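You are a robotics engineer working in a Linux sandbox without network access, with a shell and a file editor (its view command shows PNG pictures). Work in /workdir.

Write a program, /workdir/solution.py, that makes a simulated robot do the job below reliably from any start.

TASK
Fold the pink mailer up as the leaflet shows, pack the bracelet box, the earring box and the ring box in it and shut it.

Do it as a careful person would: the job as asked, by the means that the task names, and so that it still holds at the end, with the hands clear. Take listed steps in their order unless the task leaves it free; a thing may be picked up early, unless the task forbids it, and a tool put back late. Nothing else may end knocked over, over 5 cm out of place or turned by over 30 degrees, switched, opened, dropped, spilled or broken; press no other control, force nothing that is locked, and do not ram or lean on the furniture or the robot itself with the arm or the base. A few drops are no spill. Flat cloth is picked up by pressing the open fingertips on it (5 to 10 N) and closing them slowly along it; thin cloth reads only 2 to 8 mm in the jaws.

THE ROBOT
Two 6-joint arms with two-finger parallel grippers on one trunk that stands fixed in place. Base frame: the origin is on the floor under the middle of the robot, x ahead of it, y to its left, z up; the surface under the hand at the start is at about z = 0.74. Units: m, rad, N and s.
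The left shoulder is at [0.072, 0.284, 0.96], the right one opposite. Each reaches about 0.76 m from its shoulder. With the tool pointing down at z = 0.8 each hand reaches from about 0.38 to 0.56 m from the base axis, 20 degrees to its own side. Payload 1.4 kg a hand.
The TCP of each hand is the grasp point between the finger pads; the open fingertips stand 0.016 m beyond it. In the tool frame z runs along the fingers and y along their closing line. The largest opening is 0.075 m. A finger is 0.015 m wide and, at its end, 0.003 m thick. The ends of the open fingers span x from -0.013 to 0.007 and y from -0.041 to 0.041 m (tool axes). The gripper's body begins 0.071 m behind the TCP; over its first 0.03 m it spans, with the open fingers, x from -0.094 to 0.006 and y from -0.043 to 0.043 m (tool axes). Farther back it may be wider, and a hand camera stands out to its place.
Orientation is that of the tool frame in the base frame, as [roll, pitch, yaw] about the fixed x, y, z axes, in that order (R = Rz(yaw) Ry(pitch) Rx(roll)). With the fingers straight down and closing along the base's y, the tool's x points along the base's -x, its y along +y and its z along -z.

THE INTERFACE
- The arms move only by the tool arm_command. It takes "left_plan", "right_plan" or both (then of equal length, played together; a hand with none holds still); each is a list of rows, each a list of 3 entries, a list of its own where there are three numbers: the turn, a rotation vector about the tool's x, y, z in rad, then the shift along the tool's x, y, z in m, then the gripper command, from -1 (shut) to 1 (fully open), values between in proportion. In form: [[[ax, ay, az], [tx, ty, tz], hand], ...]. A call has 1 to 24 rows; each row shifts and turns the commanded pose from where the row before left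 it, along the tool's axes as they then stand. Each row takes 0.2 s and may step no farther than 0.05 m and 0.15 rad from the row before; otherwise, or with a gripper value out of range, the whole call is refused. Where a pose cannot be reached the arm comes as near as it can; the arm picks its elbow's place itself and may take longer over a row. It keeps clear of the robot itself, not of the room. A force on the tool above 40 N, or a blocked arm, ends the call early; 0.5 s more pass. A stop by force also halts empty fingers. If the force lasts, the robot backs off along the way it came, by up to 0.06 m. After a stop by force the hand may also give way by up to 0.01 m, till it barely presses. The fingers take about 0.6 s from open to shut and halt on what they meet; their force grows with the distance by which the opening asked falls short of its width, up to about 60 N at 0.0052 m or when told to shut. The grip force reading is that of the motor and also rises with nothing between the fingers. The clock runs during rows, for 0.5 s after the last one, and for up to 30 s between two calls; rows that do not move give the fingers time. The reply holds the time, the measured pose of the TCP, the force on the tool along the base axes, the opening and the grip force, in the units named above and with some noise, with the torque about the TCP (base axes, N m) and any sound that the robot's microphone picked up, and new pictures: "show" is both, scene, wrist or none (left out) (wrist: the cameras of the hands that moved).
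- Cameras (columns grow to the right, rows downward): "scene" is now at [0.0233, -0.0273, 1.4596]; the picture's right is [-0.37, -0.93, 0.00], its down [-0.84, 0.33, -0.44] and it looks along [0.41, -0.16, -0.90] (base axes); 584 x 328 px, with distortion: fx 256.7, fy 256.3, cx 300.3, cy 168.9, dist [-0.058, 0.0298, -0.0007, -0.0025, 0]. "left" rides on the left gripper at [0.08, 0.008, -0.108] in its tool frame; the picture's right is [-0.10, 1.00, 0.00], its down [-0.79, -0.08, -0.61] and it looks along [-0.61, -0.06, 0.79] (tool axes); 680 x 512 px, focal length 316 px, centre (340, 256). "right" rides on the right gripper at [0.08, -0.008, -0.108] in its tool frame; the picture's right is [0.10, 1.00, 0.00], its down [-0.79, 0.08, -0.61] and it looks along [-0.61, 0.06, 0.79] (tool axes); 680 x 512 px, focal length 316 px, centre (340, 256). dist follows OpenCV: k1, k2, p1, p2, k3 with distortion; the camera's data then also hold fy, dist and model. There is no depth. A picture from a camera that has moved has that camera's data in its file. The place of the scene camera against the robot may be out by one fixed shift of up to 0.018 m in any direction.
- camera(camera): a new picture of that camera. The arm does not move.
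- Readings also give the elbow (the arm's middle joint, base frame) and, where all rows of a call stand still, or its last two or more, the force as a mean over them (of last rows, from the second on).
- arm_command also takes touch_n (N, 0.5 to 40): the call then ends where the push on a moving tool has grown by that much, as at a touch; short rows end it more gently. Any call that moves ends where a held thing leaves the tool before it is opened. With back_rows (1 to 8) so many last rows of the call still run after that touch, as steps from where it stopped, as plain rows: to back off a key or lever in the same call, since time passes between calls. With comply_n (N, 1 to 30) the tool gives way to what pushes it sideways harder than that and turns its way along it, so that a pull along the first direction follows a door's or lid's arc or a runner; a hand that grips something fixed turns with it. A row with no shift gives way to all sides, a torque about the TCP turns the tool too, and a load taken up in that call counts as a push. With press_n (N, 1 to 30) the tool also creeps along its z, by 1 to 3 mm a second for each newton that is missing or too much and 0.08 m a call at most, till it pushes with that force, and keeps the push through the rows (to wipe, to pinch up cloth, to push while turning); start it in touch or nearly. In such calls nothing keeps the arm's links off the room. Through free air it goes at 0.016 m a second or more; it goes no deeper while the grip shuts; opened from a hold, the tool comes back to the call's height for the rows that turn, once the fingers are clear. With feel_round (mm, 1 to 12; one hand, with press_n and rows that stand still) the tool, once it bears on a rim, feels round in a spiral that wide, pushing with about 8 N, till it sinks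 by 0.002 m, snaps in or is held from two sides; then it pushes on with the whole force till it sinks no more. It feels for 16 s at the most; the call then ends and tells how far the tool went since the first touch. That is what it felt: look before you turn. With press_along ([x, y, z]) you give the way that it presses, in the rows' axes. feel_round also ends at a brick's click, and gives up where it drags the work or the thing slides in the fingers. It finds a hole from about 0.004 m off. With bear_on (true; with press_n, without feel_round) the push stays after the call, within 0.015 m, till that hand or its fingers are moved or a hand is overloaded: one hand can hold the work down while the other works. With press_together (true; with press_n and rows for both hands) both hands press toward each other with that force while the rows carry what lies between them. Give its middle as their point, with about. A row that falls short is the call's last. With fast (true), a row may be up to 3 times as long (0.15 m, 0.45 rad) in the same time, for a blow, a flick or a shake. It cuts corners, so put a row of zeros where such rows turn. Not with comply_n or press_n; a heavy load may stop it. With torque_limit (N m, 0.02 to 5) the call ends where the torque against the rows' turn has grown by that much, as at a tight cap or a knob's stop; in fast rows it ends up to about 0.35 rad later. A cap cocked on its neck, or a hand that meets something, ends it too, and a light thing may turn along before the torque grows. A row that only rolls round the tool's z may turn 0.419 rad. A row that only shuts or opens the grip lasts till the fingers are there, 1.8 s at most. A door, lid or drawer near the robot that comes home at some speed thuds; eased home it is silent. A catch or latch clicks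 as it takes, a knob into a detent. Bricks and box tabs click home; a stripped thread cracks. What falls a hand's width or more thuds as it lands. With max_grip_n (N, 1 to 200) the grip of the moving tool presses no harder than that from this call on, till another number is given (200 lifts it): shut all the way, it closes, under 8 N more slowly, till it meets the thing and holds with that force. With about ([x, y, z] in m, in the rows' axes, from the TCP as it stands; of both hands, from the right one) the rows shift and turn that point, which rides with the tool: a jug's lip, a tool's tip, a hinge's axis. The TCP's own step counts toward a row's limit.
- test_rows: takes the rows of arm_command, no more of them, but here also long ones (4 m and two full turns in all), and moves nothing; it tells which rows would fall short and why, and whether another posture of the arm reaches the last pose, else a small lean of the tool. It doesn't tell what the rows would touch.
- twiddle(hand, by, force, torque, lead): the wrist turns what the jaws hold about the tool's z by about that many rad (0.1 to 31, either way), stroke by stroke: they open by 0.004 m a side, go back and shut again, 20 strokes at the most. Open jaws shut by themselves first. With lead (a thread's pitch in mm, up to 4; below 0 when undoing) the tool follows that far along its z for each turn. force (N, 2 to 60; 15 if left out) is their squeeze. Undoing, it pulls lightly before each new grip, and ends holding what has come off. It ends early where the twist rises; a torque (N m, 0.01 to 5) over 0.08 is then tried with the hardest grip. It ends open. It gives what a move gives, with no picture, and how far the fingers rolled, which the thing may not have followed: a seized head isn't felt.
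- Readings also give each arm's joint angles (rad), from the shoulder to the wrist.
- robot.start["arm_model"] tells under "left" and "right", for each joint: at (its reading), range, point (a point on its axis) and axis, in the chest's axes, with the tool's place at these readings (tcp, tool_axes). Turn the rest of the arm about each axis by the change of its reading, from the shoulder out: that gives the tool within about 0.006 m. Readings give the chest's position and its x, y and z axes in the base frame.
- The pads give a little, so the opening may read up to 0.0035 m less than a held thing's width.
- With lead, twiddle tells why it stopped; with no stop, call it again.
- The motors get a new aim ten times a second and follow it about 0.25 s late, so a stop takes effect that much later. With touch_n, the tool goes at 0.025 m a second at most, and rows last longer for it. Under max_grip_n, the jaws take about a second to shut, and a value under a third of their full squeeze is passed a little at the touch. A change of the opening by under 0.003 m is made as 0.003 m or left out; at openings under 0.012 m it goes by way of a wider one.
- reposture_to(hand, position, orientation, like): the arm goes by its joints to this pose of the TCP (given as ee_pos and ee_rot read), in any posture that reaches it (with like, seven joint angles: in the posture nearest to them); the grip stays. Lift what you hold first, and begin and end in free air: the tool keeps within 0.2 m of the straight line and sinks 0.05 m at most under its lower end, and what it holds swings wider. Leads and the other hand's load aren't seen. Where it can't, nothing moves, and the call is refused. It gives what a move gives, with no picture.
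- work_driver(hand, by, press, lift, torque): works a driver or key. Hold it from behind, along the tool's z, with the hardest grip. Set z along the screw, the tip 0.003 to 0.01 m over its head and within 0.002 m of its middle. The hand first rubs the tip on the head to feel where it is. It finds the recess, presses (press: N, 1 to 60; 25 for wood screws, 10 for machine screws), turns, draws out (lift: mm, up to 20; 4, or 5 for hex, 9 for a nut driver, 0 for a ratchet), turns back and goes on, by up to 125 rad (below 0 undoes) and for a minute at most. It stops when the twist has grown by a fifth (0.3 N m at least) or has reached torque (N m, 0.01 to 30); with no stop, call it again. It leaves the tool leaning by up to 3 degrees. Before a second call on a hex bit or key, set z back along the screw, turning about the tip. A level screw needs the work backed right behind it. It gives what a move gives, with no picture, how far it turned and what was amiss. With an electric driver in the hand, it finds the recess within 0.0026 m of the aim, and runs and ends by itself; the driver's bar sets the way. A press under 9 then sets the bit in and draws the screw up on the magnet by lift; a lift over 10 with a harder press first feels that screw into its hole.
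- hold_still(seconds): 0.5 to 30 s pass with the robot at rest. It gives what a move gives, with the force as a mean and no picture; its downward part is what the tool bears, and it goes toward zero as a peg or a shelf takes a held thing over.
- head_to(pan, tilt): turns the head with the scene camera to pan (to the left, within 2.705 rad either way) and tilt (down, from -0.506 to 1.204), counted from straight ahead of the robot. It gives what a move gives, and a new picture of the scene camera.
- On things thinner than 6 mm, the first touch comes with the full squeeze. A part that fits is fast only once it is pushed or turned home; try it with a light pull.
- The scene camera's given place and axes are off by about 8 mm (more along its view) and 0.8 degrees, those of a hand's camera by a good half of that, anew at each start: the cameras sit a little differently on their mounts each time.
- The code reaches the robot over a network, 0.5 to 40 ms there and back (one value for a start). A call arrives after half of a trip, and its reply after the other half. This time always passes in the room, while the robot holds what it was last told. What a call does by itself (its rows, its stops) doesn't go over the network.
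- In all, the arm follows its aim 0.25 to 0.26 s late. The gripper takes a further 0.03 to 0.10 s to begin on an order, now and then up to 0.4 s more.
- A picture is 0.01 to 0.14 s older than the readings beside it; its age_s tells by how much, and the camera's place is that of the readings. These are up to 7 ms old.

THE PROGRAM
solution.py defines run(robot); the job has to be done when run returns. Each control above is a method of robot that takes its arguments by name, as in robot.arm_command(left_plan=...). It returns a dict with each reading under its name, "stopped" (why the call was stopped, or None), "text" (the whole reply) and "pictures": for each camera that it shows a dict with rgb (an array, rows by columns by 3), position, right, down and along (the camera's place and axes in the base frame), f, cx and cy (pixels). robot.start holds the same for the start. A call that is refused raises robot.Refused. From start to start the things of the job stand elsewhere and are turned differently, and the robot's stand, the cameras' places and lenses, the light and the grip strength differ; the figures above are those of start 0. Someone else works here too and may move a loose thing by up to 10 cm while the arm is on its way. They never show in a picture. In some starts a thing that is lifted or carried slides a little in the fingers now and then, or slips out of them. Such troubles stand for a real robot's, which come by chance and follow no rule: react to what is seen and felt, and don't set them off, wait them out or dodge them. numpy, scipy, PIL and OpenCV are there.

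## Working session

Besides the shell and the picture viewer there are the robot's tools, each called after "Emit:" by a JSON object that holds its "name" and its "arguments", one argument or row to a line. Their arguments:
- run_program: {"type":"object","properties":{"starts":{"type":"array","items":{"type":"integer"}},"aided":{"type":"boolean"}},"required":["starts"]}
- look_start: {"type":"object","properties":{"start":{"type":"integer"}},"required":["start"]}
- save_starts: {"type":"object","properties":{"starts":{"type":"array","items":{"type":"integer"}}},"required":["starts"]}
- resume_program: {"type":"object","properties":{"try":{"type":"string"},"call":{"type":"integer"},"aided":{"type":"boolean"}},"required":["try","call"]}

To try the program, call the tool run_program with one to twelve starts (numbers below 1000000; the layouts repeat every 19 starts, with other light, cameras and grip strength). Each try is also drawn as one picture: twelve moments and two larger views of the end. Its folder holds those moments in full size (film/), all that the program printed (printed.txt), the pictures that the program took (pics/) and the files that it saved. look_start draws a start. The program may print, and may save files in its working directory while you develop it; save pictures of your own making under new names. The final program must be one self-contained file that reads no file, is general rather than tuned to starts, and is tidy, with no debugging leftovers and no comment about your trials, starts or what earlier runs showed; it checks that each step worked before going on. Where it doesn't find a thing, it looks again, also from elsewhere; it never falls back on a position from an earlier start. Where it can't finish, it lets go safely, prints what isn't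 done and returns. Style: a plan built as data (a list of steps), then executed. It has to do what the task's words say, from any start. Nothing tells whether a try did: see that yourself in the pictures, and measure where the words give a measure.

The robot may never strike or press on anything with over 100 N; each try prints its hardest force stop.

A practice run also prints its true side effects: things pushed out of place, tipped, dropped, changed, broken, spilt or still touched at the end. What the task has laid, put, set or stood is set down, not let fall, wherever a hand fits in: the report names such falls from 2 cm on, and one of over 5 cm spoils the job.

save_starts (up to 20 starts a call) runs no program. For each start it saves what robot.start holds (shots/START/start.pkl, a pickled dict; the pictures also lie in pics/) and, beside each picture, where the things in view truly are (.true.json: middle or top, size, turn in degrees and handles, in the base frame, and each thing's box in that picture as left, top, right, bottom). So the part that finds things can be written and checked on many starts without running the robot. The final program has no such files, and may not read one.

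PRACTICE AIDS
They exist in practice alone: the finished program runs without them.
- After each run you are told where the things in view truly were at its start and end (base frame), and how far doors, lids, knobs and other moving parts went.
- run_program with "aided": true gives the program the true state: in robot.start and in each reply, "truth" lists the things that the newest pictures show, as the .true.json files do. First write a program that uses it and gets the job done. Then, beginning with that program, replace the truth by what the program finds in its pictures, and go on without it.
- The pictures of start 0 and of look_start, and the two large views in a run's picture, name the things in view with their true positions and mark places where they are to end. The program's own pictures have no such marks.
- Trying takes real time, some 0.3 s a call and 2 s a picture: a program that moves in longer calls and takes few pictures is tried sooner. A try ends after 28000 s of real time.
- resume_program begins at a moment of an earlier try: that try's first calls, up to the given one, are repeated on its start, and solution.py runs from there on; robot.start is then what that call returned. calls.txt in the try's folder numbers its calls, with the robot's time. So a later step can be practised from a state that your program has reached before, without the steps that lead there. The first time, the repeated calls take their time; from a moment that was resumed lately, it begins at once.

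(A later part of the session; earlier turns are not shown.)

```bash
cd /workdir; cat src/e_plan.py
```

```text
# ---------------------------------------------------------------- getting one's bearings

SIGHTS = (((0, 60, 150), 0, 0, 0), ((20, 120, 110), 40, -10, 0), ((-40, 60, 130), 10, -25, -70),
          ((-10, 30, 130), 0, 0, -30), ((-20, 60, 120), 25, -5, 70), ((-30, 80, 100), 30, -30, 10))
FIXED = (0.01, 0.01, 0.01)


def calibrate(rig, arm):
    """Look at the flat blank from several sides to learn where the hand and its camera truly are."""
    mailer, s, sights = rig.mailer, arm.sign, []
    blank = mailer.pose
    frame = on_table(min(380, blank.at[0] + 40), blank.at[1] / 3, 0)
    for (x, y, z), tilt, lean, roll in SIGHTS:
        spot = Spot((x, s * y, z), ry(lean) @ rx(-s * tilt) @ rz(s * roll) @ DOWN, opening=WIDE)
        view, = rig.views(rig.go(arm, spot, WAIT, frame=frame, show='wrist'))
        mailer.search(view, 0.2, 90, np.arange(-9, 10, 3))
        view.pose, view.doubt, mailer.pose = blank @ mailer.pose.inverse() @ view.pose, np.repeat((30, 6), 3), blank
        covariance = mailer.refine([view], (25, 15, 8, 5, 3, 2, 2), place_doubt=FIXED)[-6:, -6:]
        shown, missing = mailer.agreement([view])
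        if shown > 2 * missing + 20:
            tips = view.fingertips(view.project(fingertips(arm.width), arm.mount))
            sights.append(Sight(view, arm.read, arm.joints, arm.width, covariance, tips))
            arm.calibrate(sights)
    rig.go(arm, Spot((250, s * 380, 220), DOWN, opening=WIDE), frame=BASE, step=40)
    if len(sights) < 4:
        raise Trouble(f'the {arm.side} camera did not make out the blank')


def get_bearings(rig):
    """Find the blank, calibrate the arms and the cameras against it, and map the table."""
    mailer = rig.mailer
    rig.call('head_to', pan=0.0, tilt=1.11)
    mailer.refine([rig.find(mailer)], (15, 8, 4, 3))
    for arm in rig.arms:
        arm.errors = np.zeros_like(arm.errors)
        calibrate(rig, arm)
    scene = rig.look_from(*VANTAGES[0])[0]
    shown, missing = mailer.agreement([scene], slack=5)
    if missing > shown / 2:
        raise Trouble('the mailer was moved meanwhile')

    shift = np.r_[(10, 0) - (rig.left.errors[6:8] + rig.right.errors[6:8]) / 2, 0]
    mailer.pose = Pose(shift) @ mailer.pose
    for arm in rig.arms:
        arm.errors[6:9] += shift
        arm.aim = None
    given, scene.pose, scene.doubt = scene.pose, Pose(shift) @ scene.pose, np.repeat((10, 1), 3)
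    mailer.refine([scene], (8, 5, 3, 3), place_doubt=FIXED)
    rig.scene_mount = rig.scene_mount @ given.inverse() @ scene.pose

    views = rig.look_from(*VANTAGES[0]) + rig.look_from(*VANTAGES[1])
    for box in rig.boxes.values():
        if not any(box.search(view, SURELY_THERE[box.name]) for view in views[::3]):
            rig.find(box)
    outlines = [corners for thing in (mailer, *rig.boxes.values()) for corners in thing.outlines(thing.pose)]
    bare = np.max([view.from_above(view.like('table')) for view in views], 0) > 0.5
    rig.table_front = views[0].table_front()
    bare = (bare | (distance_to(outlines) < 20)) & (MAP[..., 0] > rig.table_front)
    rig.bare_table = cv2.medianBlur(bare.astype(np.uint8), 7)


def distance_to(outlines):
    """How far each cell of the map lies from the nearest of some outlines."""
    free = np.ones(MAP.shape[:2], np.uint8)
    for corners in outlines:
        cv2.fillPoly(free, [np.rint((corners - MAP[0, 0])[:, 1::-1] / CELL).astype(np.int32)], 0)
    return CELL * cv2.distanceTransform(free, cv2.DIST_L2, 5)


# ---------------------------------------------------------------- where the work is done

# A place for the mailer, how far off it may be in x, y and yaw, and the room that it and the hands need there.
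Station = namedtuple('Station', 'x y yaw leeway room')
FLAT = Station(327, -30, -11, (14, 25, 6.5), [(-125, 290, -150, 150), (-65, 65, -245, 245), (55, 285, -272, -150)])
WALLS = Station(402, 0, 0, (22, 25, 7), [(-170, 160, -160, 160), (-65, 65, -235, 235), (-25, 100, -330, 330)])
FRONT = WALLS._replace(x=410, leeway=(14, 25, 7))
TRAY = Station(368, -22, 0, (12, 14, 3.5), [])


def place_of(rig, station):
    return on_table(max(station.x, rig.table_front + 100), station.y, station.yaw)


def has_arrived(rig, station):
    gaps = rig.mailer.pose.change_to(place_of(rig, station))[[0, 1, 5]]
    return all(np.abs(gaps) / station.leeway <= 1 + rig.attempt / 3)


def has_lip(rig, side, least=11):
    return rig.mailer.angles[f'{side} inner wall'] >= least


def towing_arm(rig, station):
    """The arm that can best take hold of the mailer and pull it to a station."""
    def merit(arm):
        side, ease = arm.side, flap_grip(rig, arm, place_of(rig, station))[0]
        if not has_lip(rig, side):
            ease = min(ease, best_pinch(rig, LIPS[side])[0] - 30)
        pull = arm.sign * (station.y - rig.mailer.pose.at[1]) / 50
        return (min(ease, 3 * ease) + pull + 25 * has_lip(rig, side) + 200 * (side in rig.latched) - 20 * arm.shortfalls
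                - 100 * (rig.mailer.angles[f'{side} lid wing'] > 45))

    return max(rig.arms, key=merit)


def slide(rig, station):
    arm = towing_arm(rig, station)
    (slide_by_wall if arm.side in rig.latched else slide_by_flap)(rig, arm, place_of(rig, station))


def patches(pose, rectangles):
    return [pose @ np.c_[sheet(*rectangle), np.zeros(4)] for rectangle in rectangles]


def room_needed(rig, station):
    """What the blank and the hands sweep on the way to a station, and while they work there."""
    here, goal = rig.mailer.pose, place_of(rig, station)
    if has_arrived(rig, station):
        return patches(here, station.room)
    s = towing_arm(rig, station).sign
    return patches(goal, station.room) + [outline for pose in (here, *glide(here, goal)) for outline in (
        *patches(pose, [(-30, 70, s * 150, s * 255)]), *rig.mailer.outlines(pose))]


def boxes_in_the_way(rig, station):
    distance = distance_to(room_needed(rig, station))
    return [box for box in rig.loose_boxes()
            if not box.pose or distance[distance_to(box.outlines(box.pose)[:1]) == 0].min() < 8]


def clear_the_way(rig, station):
    for box in rig.loose_boxes():
        if not box.pose:
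            rig.find(box)
    for box in boxes_in_the_way(rig, station):
        park(rig, box, room_needed(rig, station) + patches(place_of(rig, WALLS), WALLS.room))
        rig.stand_by(*rig.arms)


# ---------------------------------------------------------------- the boxes

# A box's place in the mailer, the way the hand's camera points there, the hand's possible tilts toward that
# side, and the ways, counted from the box's length, in which the camera may point when the box is taken.
Slot = namedtuple('Slot', 'x y heading tilts quarters')
SLOTS = {'bracelet box': Slot(4, 0, 180, (28,), (0, 180)),
         'earring box': Slot(0, -44, -90, (10, -8), (90, 270)),
         'ring box': Slot(-6, 44, 90, (10, -8), (0, 90, 180, 270))}
Grip = namedtuple('Grip', 'ease arm frame tilt')


def on_box(tilt, height=0, opening=0):
    """The fingertips astride a box, in a frame at its foot whose x points to the hand's camera."""
    return Spot((0, 0, 4 + 6 * abs(sin(tilt)) + height), ry(tilt) @ rz(180) @ DOWN, TIP, opening)


def grip_frames(box):
    return [box.pose @ Pose(rot=rz(quarter)) for quarter in SLOTS[box.name].quarters]


def ease_at(arm, tilt, frame):
    return min(arm.comfort(on_box(tilt, height), frame) for height in (0, 100))


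def best_grip(rig, box, tilts, goal):
    """The arm and the grip that are most at ease both where the box lies and at its goal."""
    grips = [Grip(min(ease_at(arm, tilt, frame), ease_at(arm, tilt, goal)), arm, frame, tilt)
             for arm, frame, tilt in product(rig.arms, grip_frames(box), tilts)]
    return max(grips, key=lambda grip: min(grip.ease, 25) + grip.tilt / 10 + grip.arm.sign * box.pose.at[1] / 20)


def look_at(rig, arm, box, spot, frame):
    views = rig.views(rig.go(arm, spot, WAIT, frame=frame, show='wrist'))
    if not box.search(views[0], SURELY_THERE[box.name], 130):
        box.pose = None
        raise Trouble(f'the {box.name} is not where it was')
    box.settle(views)
    box.refine(views, (3, 2, 2))


def pick_up(rig, box, grip):
    """Come down on a box, looking on the way as it may be moved meanwhile, and grip it."""
    _, arm, frame, tilt = grip
    width, height = BOXES[box.name][SLOTS[box.name].quarters[0] == 0], 100
    for _ in range(6):
        look_at(rig, arm, box, on_box(tilt, height, width + 20), frame)
        before, frame = frame, min(grip_frames(box), key=lambda other: abs(frame.change_to(other)[5]))
        if height < 50 and before.near(frame, 8, 8):
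            break
        height = 35 if before.near(frame, 40, 45) else 100
    rig.go(arm, on_box(tilt, 22, width + 20), on_box(tilt, 0, width + 20), WAIT, frame=frame, step=12)
    rig.go(arm, on_box(tilt), WAIT, WAIT, WAIT, frame=frame, max_grip_n=22)
    if abs(arm.width - width + 1) > 5:
        raise Trouble(f'the fingers missed the {box.name}')
    return frame, width


def slippage(box, views, grasp, held):
    """How far a carried box has slid along the fingers' faces."""
    def score(slid):
        box.pose = grasp @ Pose((slid, 0, 0)) @ held
        return np.subtract(*box.agreement(views, slack=1.5)) - abs(slid) / 4

    slid, box.pose = max(range(-24, 25, 2), key=score), None
    return slid


def move_box(rig, box, grip, goal, way):
    """Carry a box along a way of frames and heights, lower it there and set it down at a goal close by."""
    _, arm, _, tilt = grip
    frame, width = pick_up(rig, box, grip)
    held, box.pose, (over, top) = frame.inverse() @ box.pose, None, way[-1]
    spots = [Spot(place @ on_box(tilt, height).at, place.rot @ on_box(tilt).rot)
             for place, height in [(frame, 28), *way]]
    views = rig.views(rig.go(arm, *spots, WAIT, frame=Pose(), step=20, carrying=True, show='wrist'))
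    if arm.width < width - 8:
        raise Trouble(f'the {box.name} slipped from the fingers')
    grasp = arm.pose @ Pose(on_box(tilt).at - on_box(tilt).rot @ TIP, on_box(tilt).rot).inverse()
    back = Pose((-slippage(box, views, grasp, held), 0, 0))
    rig.go(arm, on_box(tilt, top), on_box(tilt, 26), WAIT, frame=over @ back, step=15, carrying=True)
    free = arm.force[2]
    for place, height in (over, 12), (over, 4), (goal, 2), (goal, -1):
        rig.go(arm, on_box(tilt, height), WAIT, frame=place @ back, step=6, carrying=True)
        if arm.force[2] > free + 10:
            break
    rig.go(arm, on_box(tilt, height, width + 7), WAIT, WAIT, on_box(tilt, 30, width + 7), frame=place @ back, step=10,
           max_grip_n=200)
    box.pose = on_table(*goal.at[:2], 0)
    look_at(rig, arm, box, on_box(tilt, 90, width + 7), goal @ back)


def park(rig, box, keep_clear):
    """Put a box down on the nearest bare piece of table that is out of the way and well within reach."""
    others = [other.outlines(other.pose)[0] for other in rig.loose_boxes() if other is not box]
    bare = CELL * cv2.distanceTransform(rig.bare_table, cv2.DIST_L2, 5)
    room = np.minimum(distance_to(keep_clear + others) - 12, bare)
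    free = (room > np.hypot(*BOXES[box.name][:2]) / 2 + 12) & (MAP[..., 0] < 500)
    places = MAP[::6, ::6][free[::6, ::6]]
    for x, y, _ in sorted(places, key=lambda place: np.linalg.norm(place - box.pose.at)):
        arm = rig.left if y > 0 else rig.right
        for goal in [on_table(x, y, arm.sign * heading) for heading in (180, 135)]:
            if max(ease_at(arm, tilt, goal) for tilt in SLOTS[box.name].tilts) > 12:
                grip = best_grip(rig, box, (10, -15), goal)
                if grip.ease > 2:
                    return move_box(rig, box, grip, goal, [(goal, 28)])
    raise Trouble(f'there is no free place for the {box.name}')


def pack(rig, name):
    box, slot, mailer = rig.boxes[name], SLOTS[name], rig.mailer.pose
    if not box.pose:
        rig.find(box)

    def place(x, y):
        return mailer @ Pose((x, y, CARD), rz(slot.heading))

    def inside():
        return all(np.abs(mailer.inverse() @ box.pose.at)[:2] < (50, 75))

    goal, over = place(slot.x, slot.y), place(slot.x, slot.y + 7 * np.sign(slot.y))
    if not inside():
        if best_grip(rig, box, slot.tilts, goal).ease < 2:
            park(rig, box, patches(mailer, WALLS.room))
        beside = place(-10, 170 * np.sign((mailer.inverse() @ box.pose.at)[1]))
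        move_box(rig, box, best_grip(rig, box, slot.tilts, goal), goal, [(beside, 28), (beside, 74), (over, 74)])
    if inside():
        rig.packed.add(name)


# ---------------------------------------------------------------- the plan

# What is done, how to tell that it is done, how it is likely to leave the creases, and what has to hold before.
Step = namedtuple('Step', 'name action done outcomes needs', defaults=((), ()))
TRIES = 8


def fold(name, action, crease, least, outcome, needs):
    """A step that is done once a crease rests at some angle at least."""
    return Step(name, action, lambda rig: rig.mailer.angles[crease] >= least, [outcome], needs)


def at(station):
    """The steps that get the mailer to a station, with room around it."""
    def side(rig):
        return towing_arm(rig, station).side

    clear = Step('move the boxes out of the way', partial(clear_the_way, station=station),
                 lambda rig: not station.room or not boxes_in_the_way(rig, station))
    lip = Step('lift an edge to pull by', lambda rig: pinch_up(rig, LIPS[side(rig)]),
               lambda rig: has_lip(rig, side(rig), 12.5), [{'left inner wall': 0, 'right inner wall': 0}], [clear])
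    return [clear, Step('slide the mailer into place', partial(slide, station=station),
                        partial(has_arrived, station=station), [], [lip, clear]), clear]


def make_plan():
    lips = {side: Step(f'lift the edge of the {side} inner wall', partial(pinch_up, flap=LIPS[side]),
                       partial(has_lip, side=side), [{f'{side} inner wall': 18}]) for side in SIDES}
    wing = fold('lift the edge of the right wing', partial(pinch_up, flap=WING), WING.name, 14, {WING.name: 16},
                at(FLAT))
    back_crease = fold('crease the back wall', crease_back_wall, 'back wall', 22, {'back wall': 28}, [wing, *at(FLAT)])
    ears = {side: [fold(f'fold the {side} {end} ear in', partial(action, side=side), f'{side} {end} ear', 72,
                        {f'{side} {end} ear': 85}, at(WALLS))
                   for end, action in (('back', fold_back_ear), ('front', fold_front_ear))] for side in SIDES}
    return [
        Step('find the mailer and the boxes', get_bearings, lambda rig: rig.table_front),
        *[lips[side]._replace(done=partial(has_lip, side=side, least=14), needs=at(FLAT)) for side in SIDES],
        fold('crease the front wall', crease_front_wall, 'front wall', 14, {'front wall': 22}, [wing, *at(FLAT)]),
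        fold('raise the back wall', raise_back_wall, 'back wall', 62,
             {'back wall': 78, 'lid': -16, 'left back ear': -6, 'right back ear': -6},
             [back_crease, *at(FLAT._replace(leeway=(24, 42, 11)))]),
        fold('raise the front wall', raise_front_wall, 'front wall', 72, {'front wall': 83}, at(FRONT)),
        *ears['right'], *ears['left'],
        *[Step(f'roll the {side} side wall over and latch it', partial(roll_side, side=side),
               lambda rig, side=side: side in rig.latched, [finished_side(side), sprung_side(side)],
               [*ears[side], lips[side], *at(WALLS)]) for side in ('right', 'left')],
        *[Step(f'pack the {name}', partial(pack, name=name), lambda rig, name=name: name in rig.packed, [], at(TRAY))
          for name in BOXES],
        fold('fold the right wing', crease_right_wing, 'right lid wing', 82, {'right lid wing': 92}, at(TRAY)),
        fold('fold the tuck flap', crease_tuck_flap, 'tuck flap', 40, {'tuck flap': 58}, at(TRAY)),
        fold('fold the left wing and shut the lid', shut_lid, 'lid', 84,
             {'lid': 90, 'tuck flap': 90, 'left lid wing': 90, 'right lid wing': 90}, at(TRAY))]


def carry_out(rig, step):
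    """Try a step till the pictures show that it is done."""
    for attempt in range(TRIES + 1):
        rig.attempt = attempt % 4
        if step.done(rig):
            return
        if attempt == TRIES:
            raise Trouble(f'could not {step.name}')
        for earlier in step.needs:
            carry_out(rig, earlier)
        rig.attempt = attempt % 4
        if step.done(rig):
            return
        try:
            step.action(rig)
        except Trouble as trouble:
            print(f'Trying to {step.name}: {trouble}')
            rig.let_go()
        if rig.table_front:
            rig.survey(step.outcomes)


def run(robot):
    rig, plan = Rig(robot), make_plan()
    for index, step in enumerate(plan):
        try:
            carry_out(rig, step)
        except Trouble as trouble:
            rig.let_go()
            print(f'Stopped: {trouble}. Not done: ' + '; '.join(step.name for step in plan[index:]))
            return
    print('The mailer is folded, packed and shut.')
```

```bash
cd /workdir/dev; ls; cat build.py; cat ed.py; cat sv.sh; cat /tmp/x1.py; cat /tmp/lat.py; cat /tmp/tab2.py
```

```text
all.sh
ana.py
arm1.py
arm2.py
arm3.py
arm4.py
ba.py
ba2.py
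build.py
col.py
col2.py
core.py
crop.py
devlib.py
dry.py
e1.py
e10.py
e11.py
e12.py
e13.py
e14.py
e15.py
e16.py
e17.py
e18.py
e19.py
e2.py
e20.py
e21.py
e22.py
e23.py
e24.py
e25.py
e26.py
e27.py
e28.py
e29.py
e3.py
e30.py
e31.py
e32.py
e33.py
e34.py
e35.py
e36.py
e37.py
e38.py
e39.py
e4.py
e5.py
e6.py
e7.py
e8.py
e9.py
ed.py
f2
f3
f4
flt
folds.py
folds_old1.py
folds_old2.py
folds_old3.py
folds_old4.py
folds_old5.py
folds_old6.py
g1.py
g2.py
g3.py
g4.py
geo.py
geo1.py
h_dry.py
h_local.py
h_real.py
handpic.py
keep.py
kin.py
l1.py
l10.py
l11.py
l12.py
l2.py
l3.py
l4.py
l5.py
l6.py
l7.py
l8.py
l9.py
lay.py
lay2.py
lg.py
lib0.py
loc.py
mk.py
mk.sh
mont.py
panels.py
r1.py
reach.py
rect.py
rep.py
rt.py
sim.py
stiff.py
sv.sh
t1.py
t2.py
t3.py
t4.py
t5.py
t6.py
t7.py
t8.py
tip1.py
tops.py
tr.py
truth.py
v.py
v1.py
v2.py
v3.py
v4.py
v5.py
vis0.py
#!/usr/bin/env python3
# build.py final | aided [run=NNN call=N] [LAST=..] [RESCUE=..] : write solution.py
import sys,glob,pickle,base64,py_compile,re,zlib
def source(): return ''.join(open(f).read() for f in sorted(glob.glob('/workdir/src/?_*.py')))
if __name__=='__main__':
    s=source();kw=dict(a.split('=',1) for a in sys.argv[2:])
    if sys.argv[1]!='final':
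        state=None
        if 'run' in kw:
            d=sorted(glob.glob('/workdir/runs/'+kw.pop('run')+'*'))[0];S=pickle.load(open(d+'/states.pkl','rb'));c=int(kw.pop('call'));state=next(x for x in S if x['call']==c)
            if 'index' in kw: state['index']=int(kw.pop('index'))
            print(d.split('/')[-1],state['call'],state['index'])
        s+='\nSTATE=%r\n'%(state and base64.b64encode(zlib.compress(pickle.dumps(state))))+open('/workdir/dev/truth.py').read()+open('/workdir/dev/h_real.py').read().replace('base64.b64decode(STATE)','__import__("zlib").decompress(base64.b64decode(STATE))')
        if 'x' in kw: s+=open(kw.pop('x')).read()
        s+=''.join('%s=%s\n'%x for x in kw.items())
    open('/workdir/solution.py','w').write(s);py_compile.compile('/workdir/solution.py',doraise=True)
def sub(f,a,b,n=1):
    f={'a':'a_geometry','b':'b_vision','c':'c_rig','d':'d_folds','e':'e_plan'}.get(f,f);f=f if '/' in f else '/workdir/src/%s.py'%f
    s=open(f).read();assert s.count(a)==1 or n==0 and s.count(a),(f,s.count(a),a);open(f,'w').write(s.replace(a,b))
#!/bin/bash
# sv.sh run : steps of a run, one line each
for f in /workdir/runs/$1*/dev.txt; do echo "== $f"; python3 - $f "${2:-0}" "${3:-9999}" <<'PY'
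import sys,re
out=[];prev=set()
for l in open(sys.argv[1]):
    l=l.rstrip()
    if re.match(r' *\d+s #',l): out.append(re.sub(r'the |edge of |into place|\(try 0\)|out of |wall|mailer ','',l.strip()))
    elif l.startswith('   survey'):
        m=re.search(r'M (\S+) err \[(.*?)\](.*)',l)
        if not m: out[-1]+=l;continue
        t=set(m[3].split())-{'|'};k=lambda s:re.match(r'(\w+=)?(-?\d+)?',s)
        new=[x for x in sorted(t) if not any(k(x)[1] and k(x)[1]==k(y)[1] and abs(int(k(x)[2])-int(k(y)[2]))<4 for y in prev)];prev=t
        out[-1]+=' > %s %s%s'%(m[1],' '.join(new),' err '+m[2] if max(abs(float(x)) for x in m[2].split())>2.5 else '')
    elif re.search('TROUBLE|STOPPED|FAILED|^end|Error|OFF',l): out[-1]+=' !'+l.strip()[:70]
print('\n'.join(o for o in out if int(sys.argv[2])<=int(re.search(r'#(\d+)',o)[1])<=int(sys.argv[3])))
PY
done
def tab(rig,arm,o,tag):
    A=true_angles(o)
    try:
        a,t,i=[A[arm.side+n] for n in(' outer wall',' wall top',' inner wall')]
        s='t%.1f y%.1f z%.2f'%(t,93.3+61*cos(a)+6.7*cos(a+t)+60.5*cos(a+t+i),1.5+61*sin(a)+6.7*sin(a+t)+60.5*sin(a+t+i))
    except KeyError: s='?'
    print(tag,'F%.0f w%.1f g%.0f'%(arm.force[2],arm.width,o[arm.side+'_grip_force']),s,'CLICK'*rig.clicked)
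def latch(rig, arm):
    astride, force = partial(astride_wall, arm), 18
    tab(rig,arm,rig.go(arm,WAIT),'start')
    for opening,load,squeeze in SEQ:
        if load==1: o=rig.go(arm, astride(64, opening, force), WAIT, WAIT, max_grip_n=squeeze);force += np.clip(28 - arm.force[2], -5, 5)
        else: o=rig.go(arm, astride(load, opening), WAIT, WAIT, max_grip_n=squeeze)
        tab(rig,arm,o,'%s,%s,%s f%.0f'%(opening,load,squeeze,force))
        if rig.clicked: break
    raise SystemExit
_run=run
def run(robot):
    try: _run(robot)
    except SystemExit: pass
PAUSE=0;CLOSE=16
def roll_over(rig, arm, path):
    if PAUSE: rig.dwell()
    rig.go(arm, *map(path, series(174, 236, 6)), step=5)
    rig.go(arm, astride_wall(arm, 71, None), astride_wall(arm, 71, CLOSE), WAIT, WAIT, WAIT, max_grip_n=55)
import sys,glob,pickle
sys.path.insert(0,'/workdir/dev')
import build
exec(build.source()+open('/workdir/dev/truth.py').read())
run,a,b,side=sys.argv[1],int(sys.argv[2]),int(sys.argv[3]),sys.argv[4]
d='/workdir/runs/'+run
L=pickle.load(open(d+'/log.pkl','rb'));S=pickle.load(open(d+'/states.pkl','rb'))
def alive(v):
    if type(v) is tuple: return Pose(v[1],v[2]) if v[0]=='Pose' else tuple(map(alive,v[1:]))
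    return v
st=[s for s in S if s['call']<=a][-1];arm=Arm.__new__(Arm);arm.__dict__.update({k:alive(v) for k,v in st['arms'][side=='right'].items()})
F=alive(st['rig']['frame'])
for l in L:
    if a<=l['n']<=b:
        arm.take(l);M=F@true_mailer(l);P=M.inverse()@arm.pose;A=true_angles(l)
        print(l['n'],l['by'],'palm',np.round(P@PALM,1),'tip',np.round(P@TIP,1),'att',I(attitude(P.rot)),'F',I(arm.force),'T',np.round(l[side+'_torque'],2),'w%.1f g%.0f'%(arm.width,l[side+'_grip_force']),*['%.1f'%A.get(side+n,np.nan) for n in(' outer wall',' wall top',' inner wall')],'b%.0f'%A.get('back wall',0))
import sys,glob,pickle
sys.path.insert(0,'/workdir/dev')
import build
exec(build.source()+open('/workdir/dev/truth.py').read())
for d in sorted(glob.glob('/workdir/runs/%s_*/log.pkl'%sys.argv[1])):
    L=pickle.load(open(d,'rb'));out=[];side=None;prev=None
    for l in L:
        if l['by'] in('latch','roll_over'):
            A=true_angles(l)
            if prev not in('latch','roll_over','back_wall_upright'): out.append([]);side=min(SIDES,key=lambda s:l[s+'_ee_rot'][1]*-1 if 0 else -abs(l[s+'_ee_rot'][1]))
            elif prev=='back_wall_upright' and l['by']=='roll_over': out.append([]);side='right'
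            try:
                o,t,i=[A[side+n] for n in(' outer wall',' wall top',' inner wall')];y=93.3+61*cos(o)+6.7*cos(o+t)+60.5*cos(o+t+i)
                s='%.0f%s'%(t,'+' if y>86.6 else '=' if y>85.75 else '-')
            except KeyError: s='?'
            if not out[-1] or '*' not in out[-1][-1]: out[-1].append(s+'*'*('click' in l['text'])+'!'*bool(l['stopped']))
            if len(out[-1])==1: out[-1][0]=side[0]+':'
        prev=l['by']
    for o in out[:2]: print(d.split('/')[3][9:],' '.join(o))
```

```bash
cd /workdir/dev; cat h_local.py; cat h_dry.py; cat all.sh; nproc; free -g
```

```text
#!/usr/bin/env python3
# h_local.py key=value...: the program on my own model, seeing by truth.  layout=k first=i last=j
import sys,os,time,pickle,numpy as np
import sim,build,lay2
G={'__name__':'sol'};exec(compile(build.source()+open('/workdir/dev/truth.py').read(),'sol','exec'),G);globals().update({k:v for k,v in G.items() if k[0]!='_'})
Arm.SAG=np.zeros(6)
kw=dict(layout=13,first=1,last=99,verbose=0,gsm=4e-7,muf=.6,views=((200,30),),front=185,noise=0,bias=(0,0,0),state=None,snap=())
for a in sys.argv[1:]:
    k,v=a.split('=',1);kw[k]=eval(v)
O={k:kw.pop(k) for k in('layout','first','last','verbose','views','front','noise','bias','state','snap')}
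m,b=lay2.layout(O['layout']);b={n:v or (420,330,20) for n,v in b.items()};b.update(kw.pop('put',{}))
SIDE={s+k:v for s in('left','right') for k,v in {' inner wall':95,' outer wall':89,' wall top':84,' front ear':90,' back ear':90}.items()}
PRE={'tray':dict(mailer=(380,0,0),latched=('right','left'),rest={'right lid wing':14,'back wall':88,'lid':-15,'front wall':88,**SIDE}),
     'ears':dict(mailer=(400,0,0),rest={'right lid wing':18,'back wall':79,'lid':-15,'front wall':83,'right inner wall':20,'left inner wall':20,'right front ear':85,'left front ear':85,'right back ear':85,'left back ear':85}),
     'lips':dict(mailer=(310,0,-10),rest={'right lid wing':17,'right inner wall':18,'left inner wall':18}),None:dict(mailer=m)}[O['state']]
kw={**PRE,**kw,'rest':{**PRE.get('rest',{}),**kw.get('rest',{})}}
robot=sim.Sim(boxes=[(BOXES[n],(*v[:2],740+BOXES[n][2]/2,v[2])) for n,v in b.items()],**kw)
HAND=np.r_[np.concatenate([f*(1,g,1)+(0,g*20,0) for f in sim.FING for g in(1,-1)]),sim.box(-94,6,-47,47,-85,-62),sim.box(60,115,-30,30,-145,-90)]
LOW=[];rng=np.random.default_rng(kw.get('seed',0))
class Local(Rig):
    touch=set()
    def see(s):
        o=robot.reply();s.mailer.pose=true_mailer(o).nudged(O['noise']*rng.normal(size=6)*(1,1,0,0,0,.3)+np.r_[O['bias'],0,0,0]);s.mailer.angles.update({n:a+O['noise']*rng.normal() for n,a in true_angles(o).items()})
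        for n,bx in s.boxes.items(): bx.pose=true_box(o,n)
    def views(s,reply): return [None]
    def track(s,views,expected): s.see();return True
    def approach(s,arm,spot): s.go(arm,spot,WAIT)
    def find(s,thing): s.see()
    def interpolate(s,ways,frame,step,twist):
        rows,aims=super().interpolate(ways,frame,step,twist)
        for a in rows:
            for p,op in rows[a]:
                P=HAND.copy();P[:-16,1]+=np.sign(P[:-16,1])*(op/2-20);w=(s.mailer.pose.inverse()@p)@P;LOW.extend((STEP,*x) for x in w[w[:,2]<26])
        return rows,aims
    def move(s,ways,*k,show=None,**kw):
        o=super().move(ways,*k,show='x' if any(x in STEP for x in O['snap']) else None,**kw);t=robot.contacts()
        if O['verbose']:
            f=sys._getframe(1)
            while f.f_code.co_name in('go','move'): f=f.f_back
            print('   ',f.f_code.co_name,*['%s(%s) F(%s) w%.0f'%(a.side[0],I(s.mailer.pose.inverse()@(a.pose@TIP)),I(a.force),a.width) for a in ways],fmt(true_angles(o)),t,*([xyy(true_mailer(o).inverse()@true_box(o,n)) for n in s.packed] if O['verbose']>1 else []))
        s.touch|={x.split(':')[0] for x in t.split() if 'KEEP' in x or '!' in x or 'box' in x or any(p in x for p in('cam','wrist','motor','bar','fore','upper'))}
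        return o
Thing.search=lambda *a,**k:False
def look_at(rig,arm,box,spot,frame):
    rig.go(arm,spot,WAIT,frame=frame);box.pose=true_box(robot.reply(),box.name)
G['look_at']=look_at;G['slippage']=lambda *a:0
def logged(step):
    def action(rig):
        global STEP;STEP=step.name;t=robot.d.time
        try: step.action(rig)
        finally:
            o=robot.reply();print('%4.0f %3.0fs %s: M%s'%(t,robot.d.time-t,step.name,xyy(true_mailer(o))),fmt({n:a for n,a in true_angles(o).items() if not(n.split()[0] in rig.latched if n.split()[0] in SIDES and 'wing' not in n else 0)}),*sorted(rig.touch),*([xyy(true_mailer(o).inverse()@true_box(o,n) if 'pack' in STEP else true_box(o,n)) for n in BOXES] if 'box' in STEP else []),flush=True);rig.touch=set()
    return step._replace(action=action,needs=[logged(x) for x in step.needs])
os.chdir('/tmp');STEP='';rig=Local(robot);rig.table_front=O['front'];rig.bare_table=((MAP[...,0]>O['front'])&(MAP[...,0]<560)&(MAP[...,1]<415)&(MAP[...,1]>-540)).astype(np.uint8);rig.see()
for _ in kw.get('latched',()): rig.clicked=True;rig.survey()
rig.survey()
t0=time.time()
try:
    for i,step in enumerate(make_plan()):
        if O['first']<=i<=O['last']: carry_out(rig,logged(step))
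except Trouble as t: print('STOPPED',t)
finally:
    if robot.shots: robot.picture(O['views'])
    pickle.dump(LOW,open('/tmp/low.pkl','wb'));print('end %.0fs real %.0fs'%(robot.d.time,time.time()-t0))
#!/usr/bin/env python3
import sys,os,time,pickle,numpy as np
import build,lay2
G={'__name__':'sol'};exec(compile(build.source()+open('/workdir/dev/truth.py').read(),'sol','exec'),G);globals().update({k:v for k,v in G.items() if k[0]!='_'})
class Bot:
    start=pickle.load(open('/workdir/shots/13/start.pkl','rb'))
    class Refused(Exception): pass
CORN=np.array([(x,y,z) for x in(-94,6) for y in(-47,47) for z in(-85,-62)]+[(0,0,16)],float)
CAM=np.array([(x,y,z) for x in(-21,21) for y in(-21,21) for z in(-21,21)],float)@ry(-37).T+(88,0,-118)
class Dry(Rig):
    def reset(s): s.gap=0;s.margin=99;s.room=99;s.which='';s.low=999
    def call(s,name,**k): return dict(stopped=None,text='',pictures={})
    def approach(s,arm,spot): s.go(arm,spot)
    def views(s,r): return []
    def move(s,ways,frame=None,step=30,twist=7,**k):
        for a in ways:
            def solve(goal,joints,a=a):
                q,gap=Arm.solve(a,goal,joints);m=np.minimum(q-a.limits[:,0],a.limits[:,1]-q);s.gap=max(s.gap,gap)
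                if m.min()<s.margin: s.margin=m.min();s.which=a.side[0]+str(m.argmin());f=sys._getframe(3);s.line=(f if f.f_code.co_name!='go' else f.f_back).f_lineno
                b,P,_=a.chain(q);s.low=min(s.low,P[3:6,2].min()-740 if 0 else P[4,2]-740);w=b@CORN;c=b@CAM;s.room=min(s.room,np.maximum(w[:,0]-184,w[:,2]-890).min(),np.maximum(c[:,0]-156,c[:,2]-845).min());a.last=q
                return q,min(gap,24)
            a.solve=solve;a.last=a.joints
        rows,aims=s.interpolate(ways,frame or s.mailer.pose,max(step,25),max(twist,7))
        for a in ways:
            del a.solve;a.told,a.opening=rows[a][-1];a.read=a.told;a.joints=a.last;a.aim=aims[a];a.width=60
def rig_at(pose,angles):
    r=Dry(Bot);r.reset()
    for a in r.arms: a.errors[6]=10
    r.mailer.pose=pose;r.mailer.angles.update(angles);r.latched={s for s in SIDES if r.upright(s)};r.stand_by(*r.arms);r.reset();return r
G['press']=lambda rig,arm,spot,force:(rig.go(arm,spot),spot.at-5*UP)[1]
A0={};A1={'right inner wall':18,'left inner wall':18,'right lid wing':16};A2={**A1,'front wall':22};A3={**A2,'back wall':74,'lid':-14};A4={**A3,'front wall':83}
A5={**A4,**finished_side('right'),'back wall':86};A6={**A5,**finished_side('left')};A7={**A6,'right lid wing':92,'tuck flap':58}
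STEPS={'lipR':(lambda r:pinch_up(r,LIPS['right']),A0,0),'lipL':(lambda r:pinch_up(r,LIPS['left']),A0,0),'wing':(lambda r:pinch_up(r,WING),A0,0),'crease':(crease_front_wall,A1,0),'bcrease':(crease_back_wall,A2,0),'back':(raise_back_wall,{**A2,'back wall':27},0),
 'towL':(lambda r:slide_by_flap(r,r.left,r.mailer.pose),A1,0),'towR':(lambda r:slide_by_flap(r,r.right,r.mailer.pose),A1,0),
 'front':(raise_front_wall,A3,1),'Rbe':(lambda r:fold_back_ear(r,'right'),A4,1),'Lbe':(lambda r:fold_back_ear(r,'left'),A4,1),'Rfe':(lambda r:fold_front_ear(r,'right'),A4,1),'Lfe':(lambda r:fold_front_ear(r,'left'),A4,1),
 'sideR':(lambda r:roll_side(r,'right'),A4,1),'sideL':(lambda r:roll_side(r,'left'),A5,1),'Rw':(crease_right_wing,A6,2),'tuck':(crease_tuck_flap,A6,2),'shut':(shut_lid,A7,2)}
def trial(name,x,y,yaw):
    f,A,_=STEPS[name];r=rig_at(on_table(x,y,yaw),A);f(r);return '%3s%4.0f%s%4.0f w%-3d'%('g%d'%r.gap if r.gap>1 else '',r.margin,r.which,r.room,r.low)
if __name__=='__main__':
    group=int(sys.argv[1]);poses=eval(sys.argv[2]);names=[n for n in STEPS if STEPS[n][2]==group] if group>=0 else sys.argv[3].split()
    print(' '*14+''.join('%14s'%n for n in names))
    for p in poses: print('%14s'%I(p)+''.join(' '+trial(n,*p) for n in names),flush=True)
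#!/bin/bash
# all.sh "layouts" args...
L=$1; shift
for k in $L; do echo $k; done | xargs -P2 -I{} sh -c 'f=185; case {} in 2|3|4|6|11|12|13|18) f=250;; esac; ./h_local.py layout={} front=$f '"$*"' > /tmp/all_{}.txt 2>&1'
for k in $L; do echo "== $k"; cat /tmp/all_$k.txt; done
2
               total        used        free      shared  buff/cache   available
Mem:               3           0           3           0           0           3
Swap:              0           0           0
```

```bash
cd /workdir; ls runs | tail -22; python3 /tmp/tab2.py 073; for r in 074 075 076; do cat runs/${r}*/printed.txt; done; cat dev/h_real.py
```

```text
072_start27
072_start29
072_start30
072_start31
072_start33
072_start36
072_start37
073_start28
073_start34
073_start35
073_start38
073_start40
073_start41
073_start43
073_start48
073_start49
073_start50
073_start52
073_start56
074_start49
075_start49
076_start49
28 r: 56+ 55- 67- 68+! 68+ 69+ 72= 77= 80+*
28 l: 56+ 54- 70- 69=! 80+ 80+*
34 r: 56+ 54- 61- 64+ 64+ 67- 69- 70+ 71+ 79= 82+*
34 l: 95- 91- 82-!
38 r: 56+ 54- 65- 67+ 69+ 69- 70- 70= 68+!
38 r: 42-
40 r: 56+ 54- 62- 65+ 65+ 68- 70- 69- 70+ 75= 80=*
40 l: 72+ 69- 70- 69- 71+ 70- 70- 69- 69- 70- 70- 69- 71+ 70- 70- 69- 69- 70- 70- 69- 72+ 90=*
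41 r: 56+ 53- 59- 63+! 63+ 63+ 67- 69- 69= 69+ 75= 80=*
41 l: 68+ 69- 70- 70- 71+ 89=*
43 r: 56+ 53- 68- 69- 70+ 75= 80=*
43 l: 56+ 51- 70- 69- 72+ 70- 70- 73+! 73+ 74+ 90+*
48 r: 56+ 54- 62- 66+ 66+ 69- 70- 70- 69+ 73= 80=*
48 l: 70+ 69- 69- 69- 72+ 70- 70- 69- 69- 70- 70- 69- 72+ 89=*
49 r: 63+ 57- 66- 67+ 68+ 69- 70- 72+! 72+ 72+ 80=*
49 l: 69+ 69- 70- 70- 72+ 70- 70- 70- 70- 70- 70- 69- 72+ 70- 70- 69- 69- 70- 70- 69- 72+ 70- 70- 69- 69-
50 r: 56+ 55- 63- 66+! 66+ 66+ 69- 70- 70-! 71+ 72+ 80=*
50 l: 70+ 71- 71-! 70-! 70-! 71- 70- 72+ 70- 70- 69- 70+ 89=*
52 r: 56+ 55- 61- 65+ 66+ 68- 69- 70+!
56 r: 56+ 54- 70- 70+ 71+ 76= 80=*
56 l: 69+ 69- 70- 70- 72+ 89=*
Traceback (most recent call last):
  File "solution.py", line 1860, in run
    try: _run(robot)
         ~~~~^^^^^^^
  File "solution.py", line 1832, in run
    RIG=rig=Dev(robot)
            ~~~^^^^^^^
  File "solution.py", line 616, in __init__
    self.left, self.right = self.arms = [Arm(side, robot.start) for side in SIDES]
                                         ~~~^^^^^^^^^^^^^^^^^^^
  File "solution.py", line 507, in __init__
    self.mount = self.read.inverse() @ given_pose(start['pictures'][side])
                                                  ~~~~~~~~~~~~~~~~~^^^^^^
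KeyError: 'left'
start F4 w8.6 g52 t71.7 y87.0 z4.11 
13,71,30 f18 F2 w12.5 g0 t72.4 y85.9 z4.06 
13,66,30 f18 F3 w12.5 g0 t73.2 y85.9 z3.97 
13,1,30 f21 F25 w12.5 g0 t89.6 y86.6 z2.09 CLICK
start F4 w15.3 g6 ? 
13,66,30 f18 F11 w12.0 g8 ? 
13,1,30 f21 F25 w13.8 g0 ? 
13,1,30 f23 F27 w13.5 g0 ? 
0,1,55 f26 F25 w8.6 g52 ? 
0,1,5 f30 F24 w9.6 g5 ? CLICK
# ---- aided harness
LAST=99;RESCUE=True
OUT=open('dev.txt','w');LOG=[];STATES=[]
def say(*a): print(*a,file=OUT,flush=True)
STD=('time_s','_ee_','_wrist_force','_torque','_width','_grip_force','_joint angles','_elbow','chest','head pan','joints allow','still pressing','stops so far','mean force')
def extra(o): return ' | '.join(l[:110] for l in o['text'].split('\n') if not any(s in l.split(':')[0] for s in STD))
def plain(v):
    if isinstance(v,Pose): return ('Pose',v.at,v.rot)
    if type(v) is tuple: return ('tuple',*map(plain,v))
    return v
def alive(v):
    if type(v) is tuple: return Pose(v[1],v[2]) if v[0]=='Pose' else tuple(map(alive,v[1:]))
    return v
def caller():
    f=sys._getframe(2)
    while f.f_code.co_name in('go','move','call','dwell','resync','bear','overbend','<listcomp>','load','stand_by','look_from'): f=f.f_back
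    return f.f_code.co_name
def safe(f):
    def g(*a,**k):
        try: return f(*a,**k)
        except Exception: say(traceback.format_exc())
    return g
class Dev(Rig):
    n=0;frame=Pose();truth={};o={};index=0;time=0;A={}
    def state(s,full=True):
        return dict(call=s.n,index=s.index,arms=[{k:plain(v) for k,v in a.__dict__.items()} for a in s.arms],things={t.name:(plain(t.pose),dict(t.angles)) for t in(s.mailer,*s.boxes.values())},
            rig={k:plain(set(v) if isinstance(v,set) else v) for k,v in ((k,getattr(s,k)) for k in('scene_mount','table_front','loose','packed','clicked','latched','frame')+('bare_table',)*full)})
    def restore(s,d):
        s.n=d['call'];s.index=d['index']
        for a,x in zip(s.arms,d['arms']): a.__dict__.update({k:alive(v) for k,v in x.items()})
        for t in(s.mailer,*s.boxes.values()): t.pose,t.angles=alive(d['things'][t.name][0]),d['things'][t.name][1]
        s.__dict__.update({k:alive(v) for k,v in d['rig'].items()})
    def call(s,name,**k):
        o=super().call(name,**k);s.n+=1;s.time=o.get('time_s',s.time)
        if o.get('pictures') and o.get('truth'): s.o=o;s.A={**s.A,**true_angles(o)}
        d={a:b for a,b in o.items() if a not in('pictures','arm_model')};d.update(n=s.n,name=name,by=caller(),cams=list(o.get('pictures') or()))
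        if d['cams']: d['state']=s.state(False)
        LOG.append(d);M=s.mailer.pose or BASE;arms=[a for a in s.arms if a.side+'_plan' in k or k.get('hand')==a.side]
        say('    %d %.0fs %s %s'%(s.n,s.time,d['by'],name[:4] if name!='arm_command' else ''),*['%s(%s) F(%s) w%.1f g%.0f'%(a.side[0],I(M.inverse()@(a.pose@TIP)),I(a.force),a.width,o[a.side+'_grip_force']) for a in arms],'+'.join(c[0] for c in d['cams']),extra(o),'::',(lambda T:xyy(T) if T else '')(true_mailer(o)),fmt({n:a for n,a in true_angles(o).items() if abs(a-s.mailer.angles[n])>4}))
        return o
    @safe
    def compare(s,tag,rescue=True):
        T=true_mailer(s.o);now=true_angles(s.o)
        if T is None: return say('  ',tag,'M',xyy(s.mailer.pose),fmt(s.mailer.angles))
        e=(s.frame@T).change_to(s.mailer.pose)[[0,1,5]];bad={n:a for n,a in now.items() if abs(a-s.mailer.angles[n])>10}
        say('  ',tag,'#%d'%s.n,'M',xyy(T),'err',e,' '.join('%s=%.0f%s'%(short(n),a,'%+.0f'%(s.mailer.angles[n]-a) if abs(s.mailer.angles[n]-a)>2.5 else '') for n,a in sorted(now.items()) if max(abs(a),abs(s.mailer.angles[n]))>2.5),'| '+fmt({n:a for n,a in s.mailer.angles.items() if n not in now and n in s.loose}),'OFF'*bool(bad or np.abs(e).max()>6))
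        if rescue and RESCUE:
            if np.abs(e).max()>6: s.mailer.pose=s.frame@T
            s.mailer.angles.update(bad)
    @safe
    def boxes_off(s,boxes):
        for b in boxes:
            T=true_box(s.o,b.name)
            if T is None or b.pose is None: say('     ',b.name,b.pose and xyy(b.pose),T and xyy(T));continue
            e=(s.frame@T).change_to(b.pose)[[0,1,5]];e[2]=(e[2]+45)%90-45
            if len(boxes)==1 or np.abs(e[:2]).max()>14: say('     ',b.name,xyy(T),'in mailer',xyy((true_mailer(s.o) or BASE).inverse()@T),'err',e)
    def survey(s,expected=()):
        t=time.process_time()
        try: views=super().survey(expected)
        except Trouble as x:
            say('   SURVEY FAILED',x)
            if not(RESCUE and true_mailer(s.o)): raise
            views=None
        s.compare('survey %.0fs'%(time.process_time()-t));s.boxes_off(s.loose_boxes());s.save();return views
    def approach(s,arm,spot): super().approach(arm,spot);s.compare('approach')
    @safe
    def save(s):
        STATES.append(s.state());pickle.dump(STATES,open('states.pkl','wb'));pickle.dump(LOG,open('log.pkl','wb'))
_look_at=look_at
def look_at(rig,arm,box,spot,frame):
    try: _look_at(rig,arm,box,spot,frame)
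    finally: rig.boxes_off([box])
_slippage=slippage
def slippage(box,views,grasp,held):
    r=_slippage(box,views,grasp,held)
    try:
        t=next(t for t in RIG.o['truth'] if t['name']==box.name);say('     slippage',r,'true',I(grasp.inverse()@(RIG.frame@(1e3*np.array(t['centre'])))),t.get('tilt',''))
    except Exception: say('     slippage',r)
    return r
def logged(step):
    def action(rig):
        say('%4.0fs #%d [%d] %s (try %d)'%(rig.time,rig.n,rig.index,step.name,rig.attempt))
        try: step.action(rig)
        except Trouble as t: say('   TROUBLE',t);raise
        if step.action is get_bearings:
            T=true_mailer(rig.o)
            if T: rig.frame=rig.mailer.pose@T.inverse();say('   frame',T.change_to(rig.mailer.pose)[[0,1,5]])
            say('   front',rig.table_front,'L',rig.left.errors,'R',rig.right.errors)
    return step._replace(action=action,needs=[logged(x) for x in step.needs])
def run(robot):
    global RIG
    if STATE: robot.start['pictures']={k:dict(position=[0,0,0],right=[1,0,0],down=[0,1,0],along=[0,0,1]) for k in SIDES}
    RIG=rig=Dev(robot)
    if STATE: rig.restore(pickle.loads(base64.b64decode(STATE)))
    first=rig.index
    try:
        for rig.index,step in enumerate(make_plan()):
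            if first<=rig.index<=LAST: carry_out(rig,logged(step))
        print('done')
    except Trouble as t: say('STOPPED',t);print('STOPPED',t);rig.let_go()
    except Exception: say(traceback.format_exc());print('CRASH',traceback.format_exc()[-300:])
    rig.save();say('end %.0fs'%rig.time)
```

```bash
cd /workdir; for s in 52 38 41 50; do echo == $s; grep -n "latch" runs/073_start$s/dev.txt | cut -c1-200 | head -14; done
```

```text
== 52
286: 656s #232 [10] roll the right side wall over and latch it (try 0)
302:    248 699s latch  r(31,-88,26) F(-3,-2,7) w11.2 g3   :: 400,-9,0 Rbe=90 Ri=121 Ro=90 Rt=55 Rw=16 b=85
303:    249 701s latch  r(26,-92,16) F(-2,-1,25) w11.2 g1   :: 398,-10,0 Rbe=90 Ri=116 Ro=90 Rt=61 Rw=16 b=82
304:    250 703s latch  r(24,-94,14) F(2,2,24) w9.2 g8   :: 399,-10,0 Rbe=90 Ri=115 Ro=90 Rt=65 Rw=16 b=82
305:    251 704s latch  r(23,-96,12) F(3,2,28) w8.3 g58   :: 399,-11,0 Rbe=90 Ri=114 Ro=90 Rt=66 Rw=16 b=82
306:    252 705s latch  r(22,-94,11) F(3,-1,25) w13.3 g0   :: 400,-11,-1 Rbe=90 Ri=108 Ro=90 Rt=68 Rw=16 b=82
307:    253 706s latch  r(21,-95,11) F(5,0,32) w13.2 g0   :: 399,-11,0 Rbe=90 Ri=106 Ro=90 Rt=69 Rw=16 b=82
308:    254 707s latch  r(34,-89,23) F(0,0,10) w9.0 g15  stopped in row 2 (right hand): the force on the tool passed its limit at 40 N (the readings are from after the :: 405,-8,-1 Rbe=90 Ri=110 Ro=90
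== 38
245: 569s #199 [10] roll the right side wall over and latch it (try 0)
261:    215 612s latch  r(27,-89,21) F(0,0,4) w12.0 g3   :: 422,-13,6 Rbe=90 Ri=121 Ro=90 Rt=54 Rw=15 b=82
262:    216 614s latch  r(21,-92,14) F(0,1,20) w11.6 g1   :: 421,-14,6 Rbe=90 Ri=112 Ro=90 Rt=65 Rw=15 b=82
263:    217 616s latch  r(20,-93,12) F(-1,-1,26) w8.9 g18   :: 420,-13,7 Rbe=90 Ri=113 Ro=90 Rt=67 Rw=15 b=82
264:    218 617s latch  r(18,-92,9) F(3,2,26) w8.4 g60   :: 420,-13,7 Rbe=90 Ri=111 Ro=90 Rt=69 Rw=15 b=82
265:    219 618s latch  r(17,-92,8) F(6,3,26) w13.1 g0   :: 420,-14,7 Rbe=90 Ri=109 Ro=90 Rt=69 Rw=15 b=82
266:    220 619s latch  r(17,-92,8) F(6,2,28) w13.1 g0   :: 421,-14,6 Rbe=90 Ri=109 Ro=90 Rt=70 Rw=15 b=82
267:    221 620s latch  r(17,-92,8) F(0,0,30) w9.9 g8   :: 420,-14,7 Rbe=90 Ri=109 Ro=90 Rt=70 Rw=15 b=82
268:    222 621s latch  r(31,-88,22) F(-2,-2,11) w8.6 g39  stopped in row 1 (right hand): the force on the tool passed its limit at 40 N (the readings are from after the :: 426,-10,6 Rbe=90 Ri=112 Ro=
296: 670s #241 [10] roll the right side wall over and latch it (try 1)
387: 841s #309 [10] roll the right side wall over and latch it (try 2)
424: 918s #341 [10] roll the right side wall over and latch it (try 3)
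472: 998s #378 [10] roll the right side wall over and latch it (try 0)
522:1100s #421 [10] roll the right side wall over and latch it (try 1)
== 41
339: 748s #269 [10] roll the right side wall over and latch it (try 0)
355:    285 791s latch  r(30,-88,23) F(-2,-2,3) w14.5 g1   :: 394,-13,7 Rbe=90 Ri=119 Ro=90 Rt=53 Rw=17 b=82
356:    286 793s latch  r(23,-92,15) F(2,1,19) w11.6 g0   :: 392,-13,7 Rbe=90 Ri=118 Ro=90 Rt=59 Rw=17 b=82
357:    287 794s latch  r(31,-91,22) F(-1,-2,7) w8.3 g57  stopped in row 3 (right hand): the held thing left the tool; the commanded pose is now the measured one :: 397,-13,6 Rbe=90 Ri=117 Ro=90 Rt=63
358:    288 796s latch  r(19,-94,12) F(7,-1,21) w8.3 g58   :: 392,-14,6 Rbe=90 Ri=117 Ro=90 Rt=63 Rw=17 b=82
359:    289 797s latch  r(17,-95,11) F(8,0,24) w8.3 g58   :: 392,-14,6 Rbe=90 Ri=116 Ro=90 Rt=63 Rw=17 b=82
360:    290 798s latch  r(15,-95,9) F(4,0,31) w13.3 g0   :: 391,-14,6 Rbe=90 Ri=108 Ro=90 Rt=67 Rw=17 b=82
361:    291 799s latch  r(16,-94,9) F(2,0,31) w13.3 g0   :: 390,-14,6 Rbe=90 Ri=106 Ro=90 Rt=69 Rw=17 b=82
362:    292 800s latch  r(16,-94,9) F(4,-2,29) w9.9 g9   :: 390,-14,6 Rbe=90 Ri=110 Ro=90 Rt=69 Rw=17 b=82
363:    293 801s latch  r(17,-94,9) F(-1,-3,29) w8.7 g37   :: 390,-14,6 Rbe=90 Ri=111 Ro=90 Rt=69 Rw=17 b=82
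364:    294 802s latch  r(17,-94,9) F(2,1,25) w13.4 g0   :: 390,-14,6 Rbe=90 Ri=104 Ro=90 Rt=75 Rw=17 b=83
365:    295 804s latch  r(16,-94,8) F(4,0,32) w13.4 g0  heard: click, click :: 390,-14,6 Rbe=90 Ri=99 Ro=90 Rt=80 Rw=17 b=83
366:    296 805s latch  r(16,-92,15) F(-1,0,-2) w13.6 g0   :: 385,-18,7 Rbe=90 Ri=95 Ro=90 Rt=84 Rw=17 b=87 f=87
367:    297 808s latch  r(19,-103,113) F(0,0,-3) w75.0 g0   :: 385,-18,7 Rbe=90 Ri=95 Ro=90 Rt=84 Rw=17 b=87
== 50
268: 600s #215 [10] roll the right side wall over and latch it (try 0)
284:    231 643s latch  r(29,-87,23) F(-2,-1,5) w11.1 g3   :: 427,-8,8 Rbe=90 Ri=121 Ro=90 Rt=55 Rw=14 b=84
285:    232 645s latch  r(22,-91,14) F(0,1,21) w11.1 g1   :: 426,-9,7 Rbe=90 Ri=114 Ro=90 Rt=63 Rw=14 b=82
286:    233 648s latch  r(30,-89,22) F(-1,-1,7) w9.0 g6  stopped in row 3 (right hand): the held thing left the tool; the commanded pose is now the measured one :: 429,-7,7 Rbe=90 Ri=114 Ro=90 Rt=66 R
287:    234 649s latch  r(16,-92,11) F(4,3,24) w9.0 g6   :: 423,-10,7 Rbe=90 Ri=114 Ro=90 Rt=66 Rw=14 b=82
288:    235 650s latch  r(14,-92,7) F(4,2,32) w8.4 g50   :: 423,-10,7 Rbe=90 Ri=114 Ro=90 Rt=66 Rw=14 b=82
289:    236 651s latch  r(15,-91,7) F(0,1,30) w13.2 g0   :: 423,-10,7 Rbe=90 Ri=106 Ro=90 Rt=69 Rw=14 b=82
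290:    237 652s latch  r(15,-92,8) F(-1,0,27) w13.2 g0   :: 423,-10,7 Rbe=90 Ri=106 Ro=90 Rt=70 Rw=14 b=82
291:    238 654s latch  r(29,-87,21) F(0,-2,10) w12.2 g1  stopped in row 3 (right hand): the held thing left the tool; the commanded pose is now the measured one :: 430,-8,6 Rbe=90 Ri=107 Ro=90 Rt=70 
292:    239 655s latch  r(15,-91,8) F(9,2,22) w9.5 g4   :: 427,-10,5 Rbe=90 Ri=109 Ro=90 Rt=71 Rw=15 b=82
293:    240 656s latch  r(14,-93,6) F(5,3,28) w8.6 g37   :: 427,-10,5 Rbe=90 Ri=108 Ro=90 Rt=72 Rw=15 b=83
294:    241 657s latch  r(12,-94,5) F(7,4,30) w12.6 g0  heard: click, click :: 427,-11,5 Rbe=90 Ri=99 Ro=90 Rt=80 Rw=15 b=83
295:    242 659s latch  r(17,-94,13) F(0,-1,0) w12.6 g0   :: 422,-15,6 Rbe=90 Ri=88 Ro=90 Rt=92 Rw=15 b=87 f=87
296:    243 661s latch  r(17,-107,107) F(1,1,-4) w75.0 g0   :: 414,-37,12 Rbe=90 Ri=88 Ro=90 Rt=91 Rw=15 b=87
```

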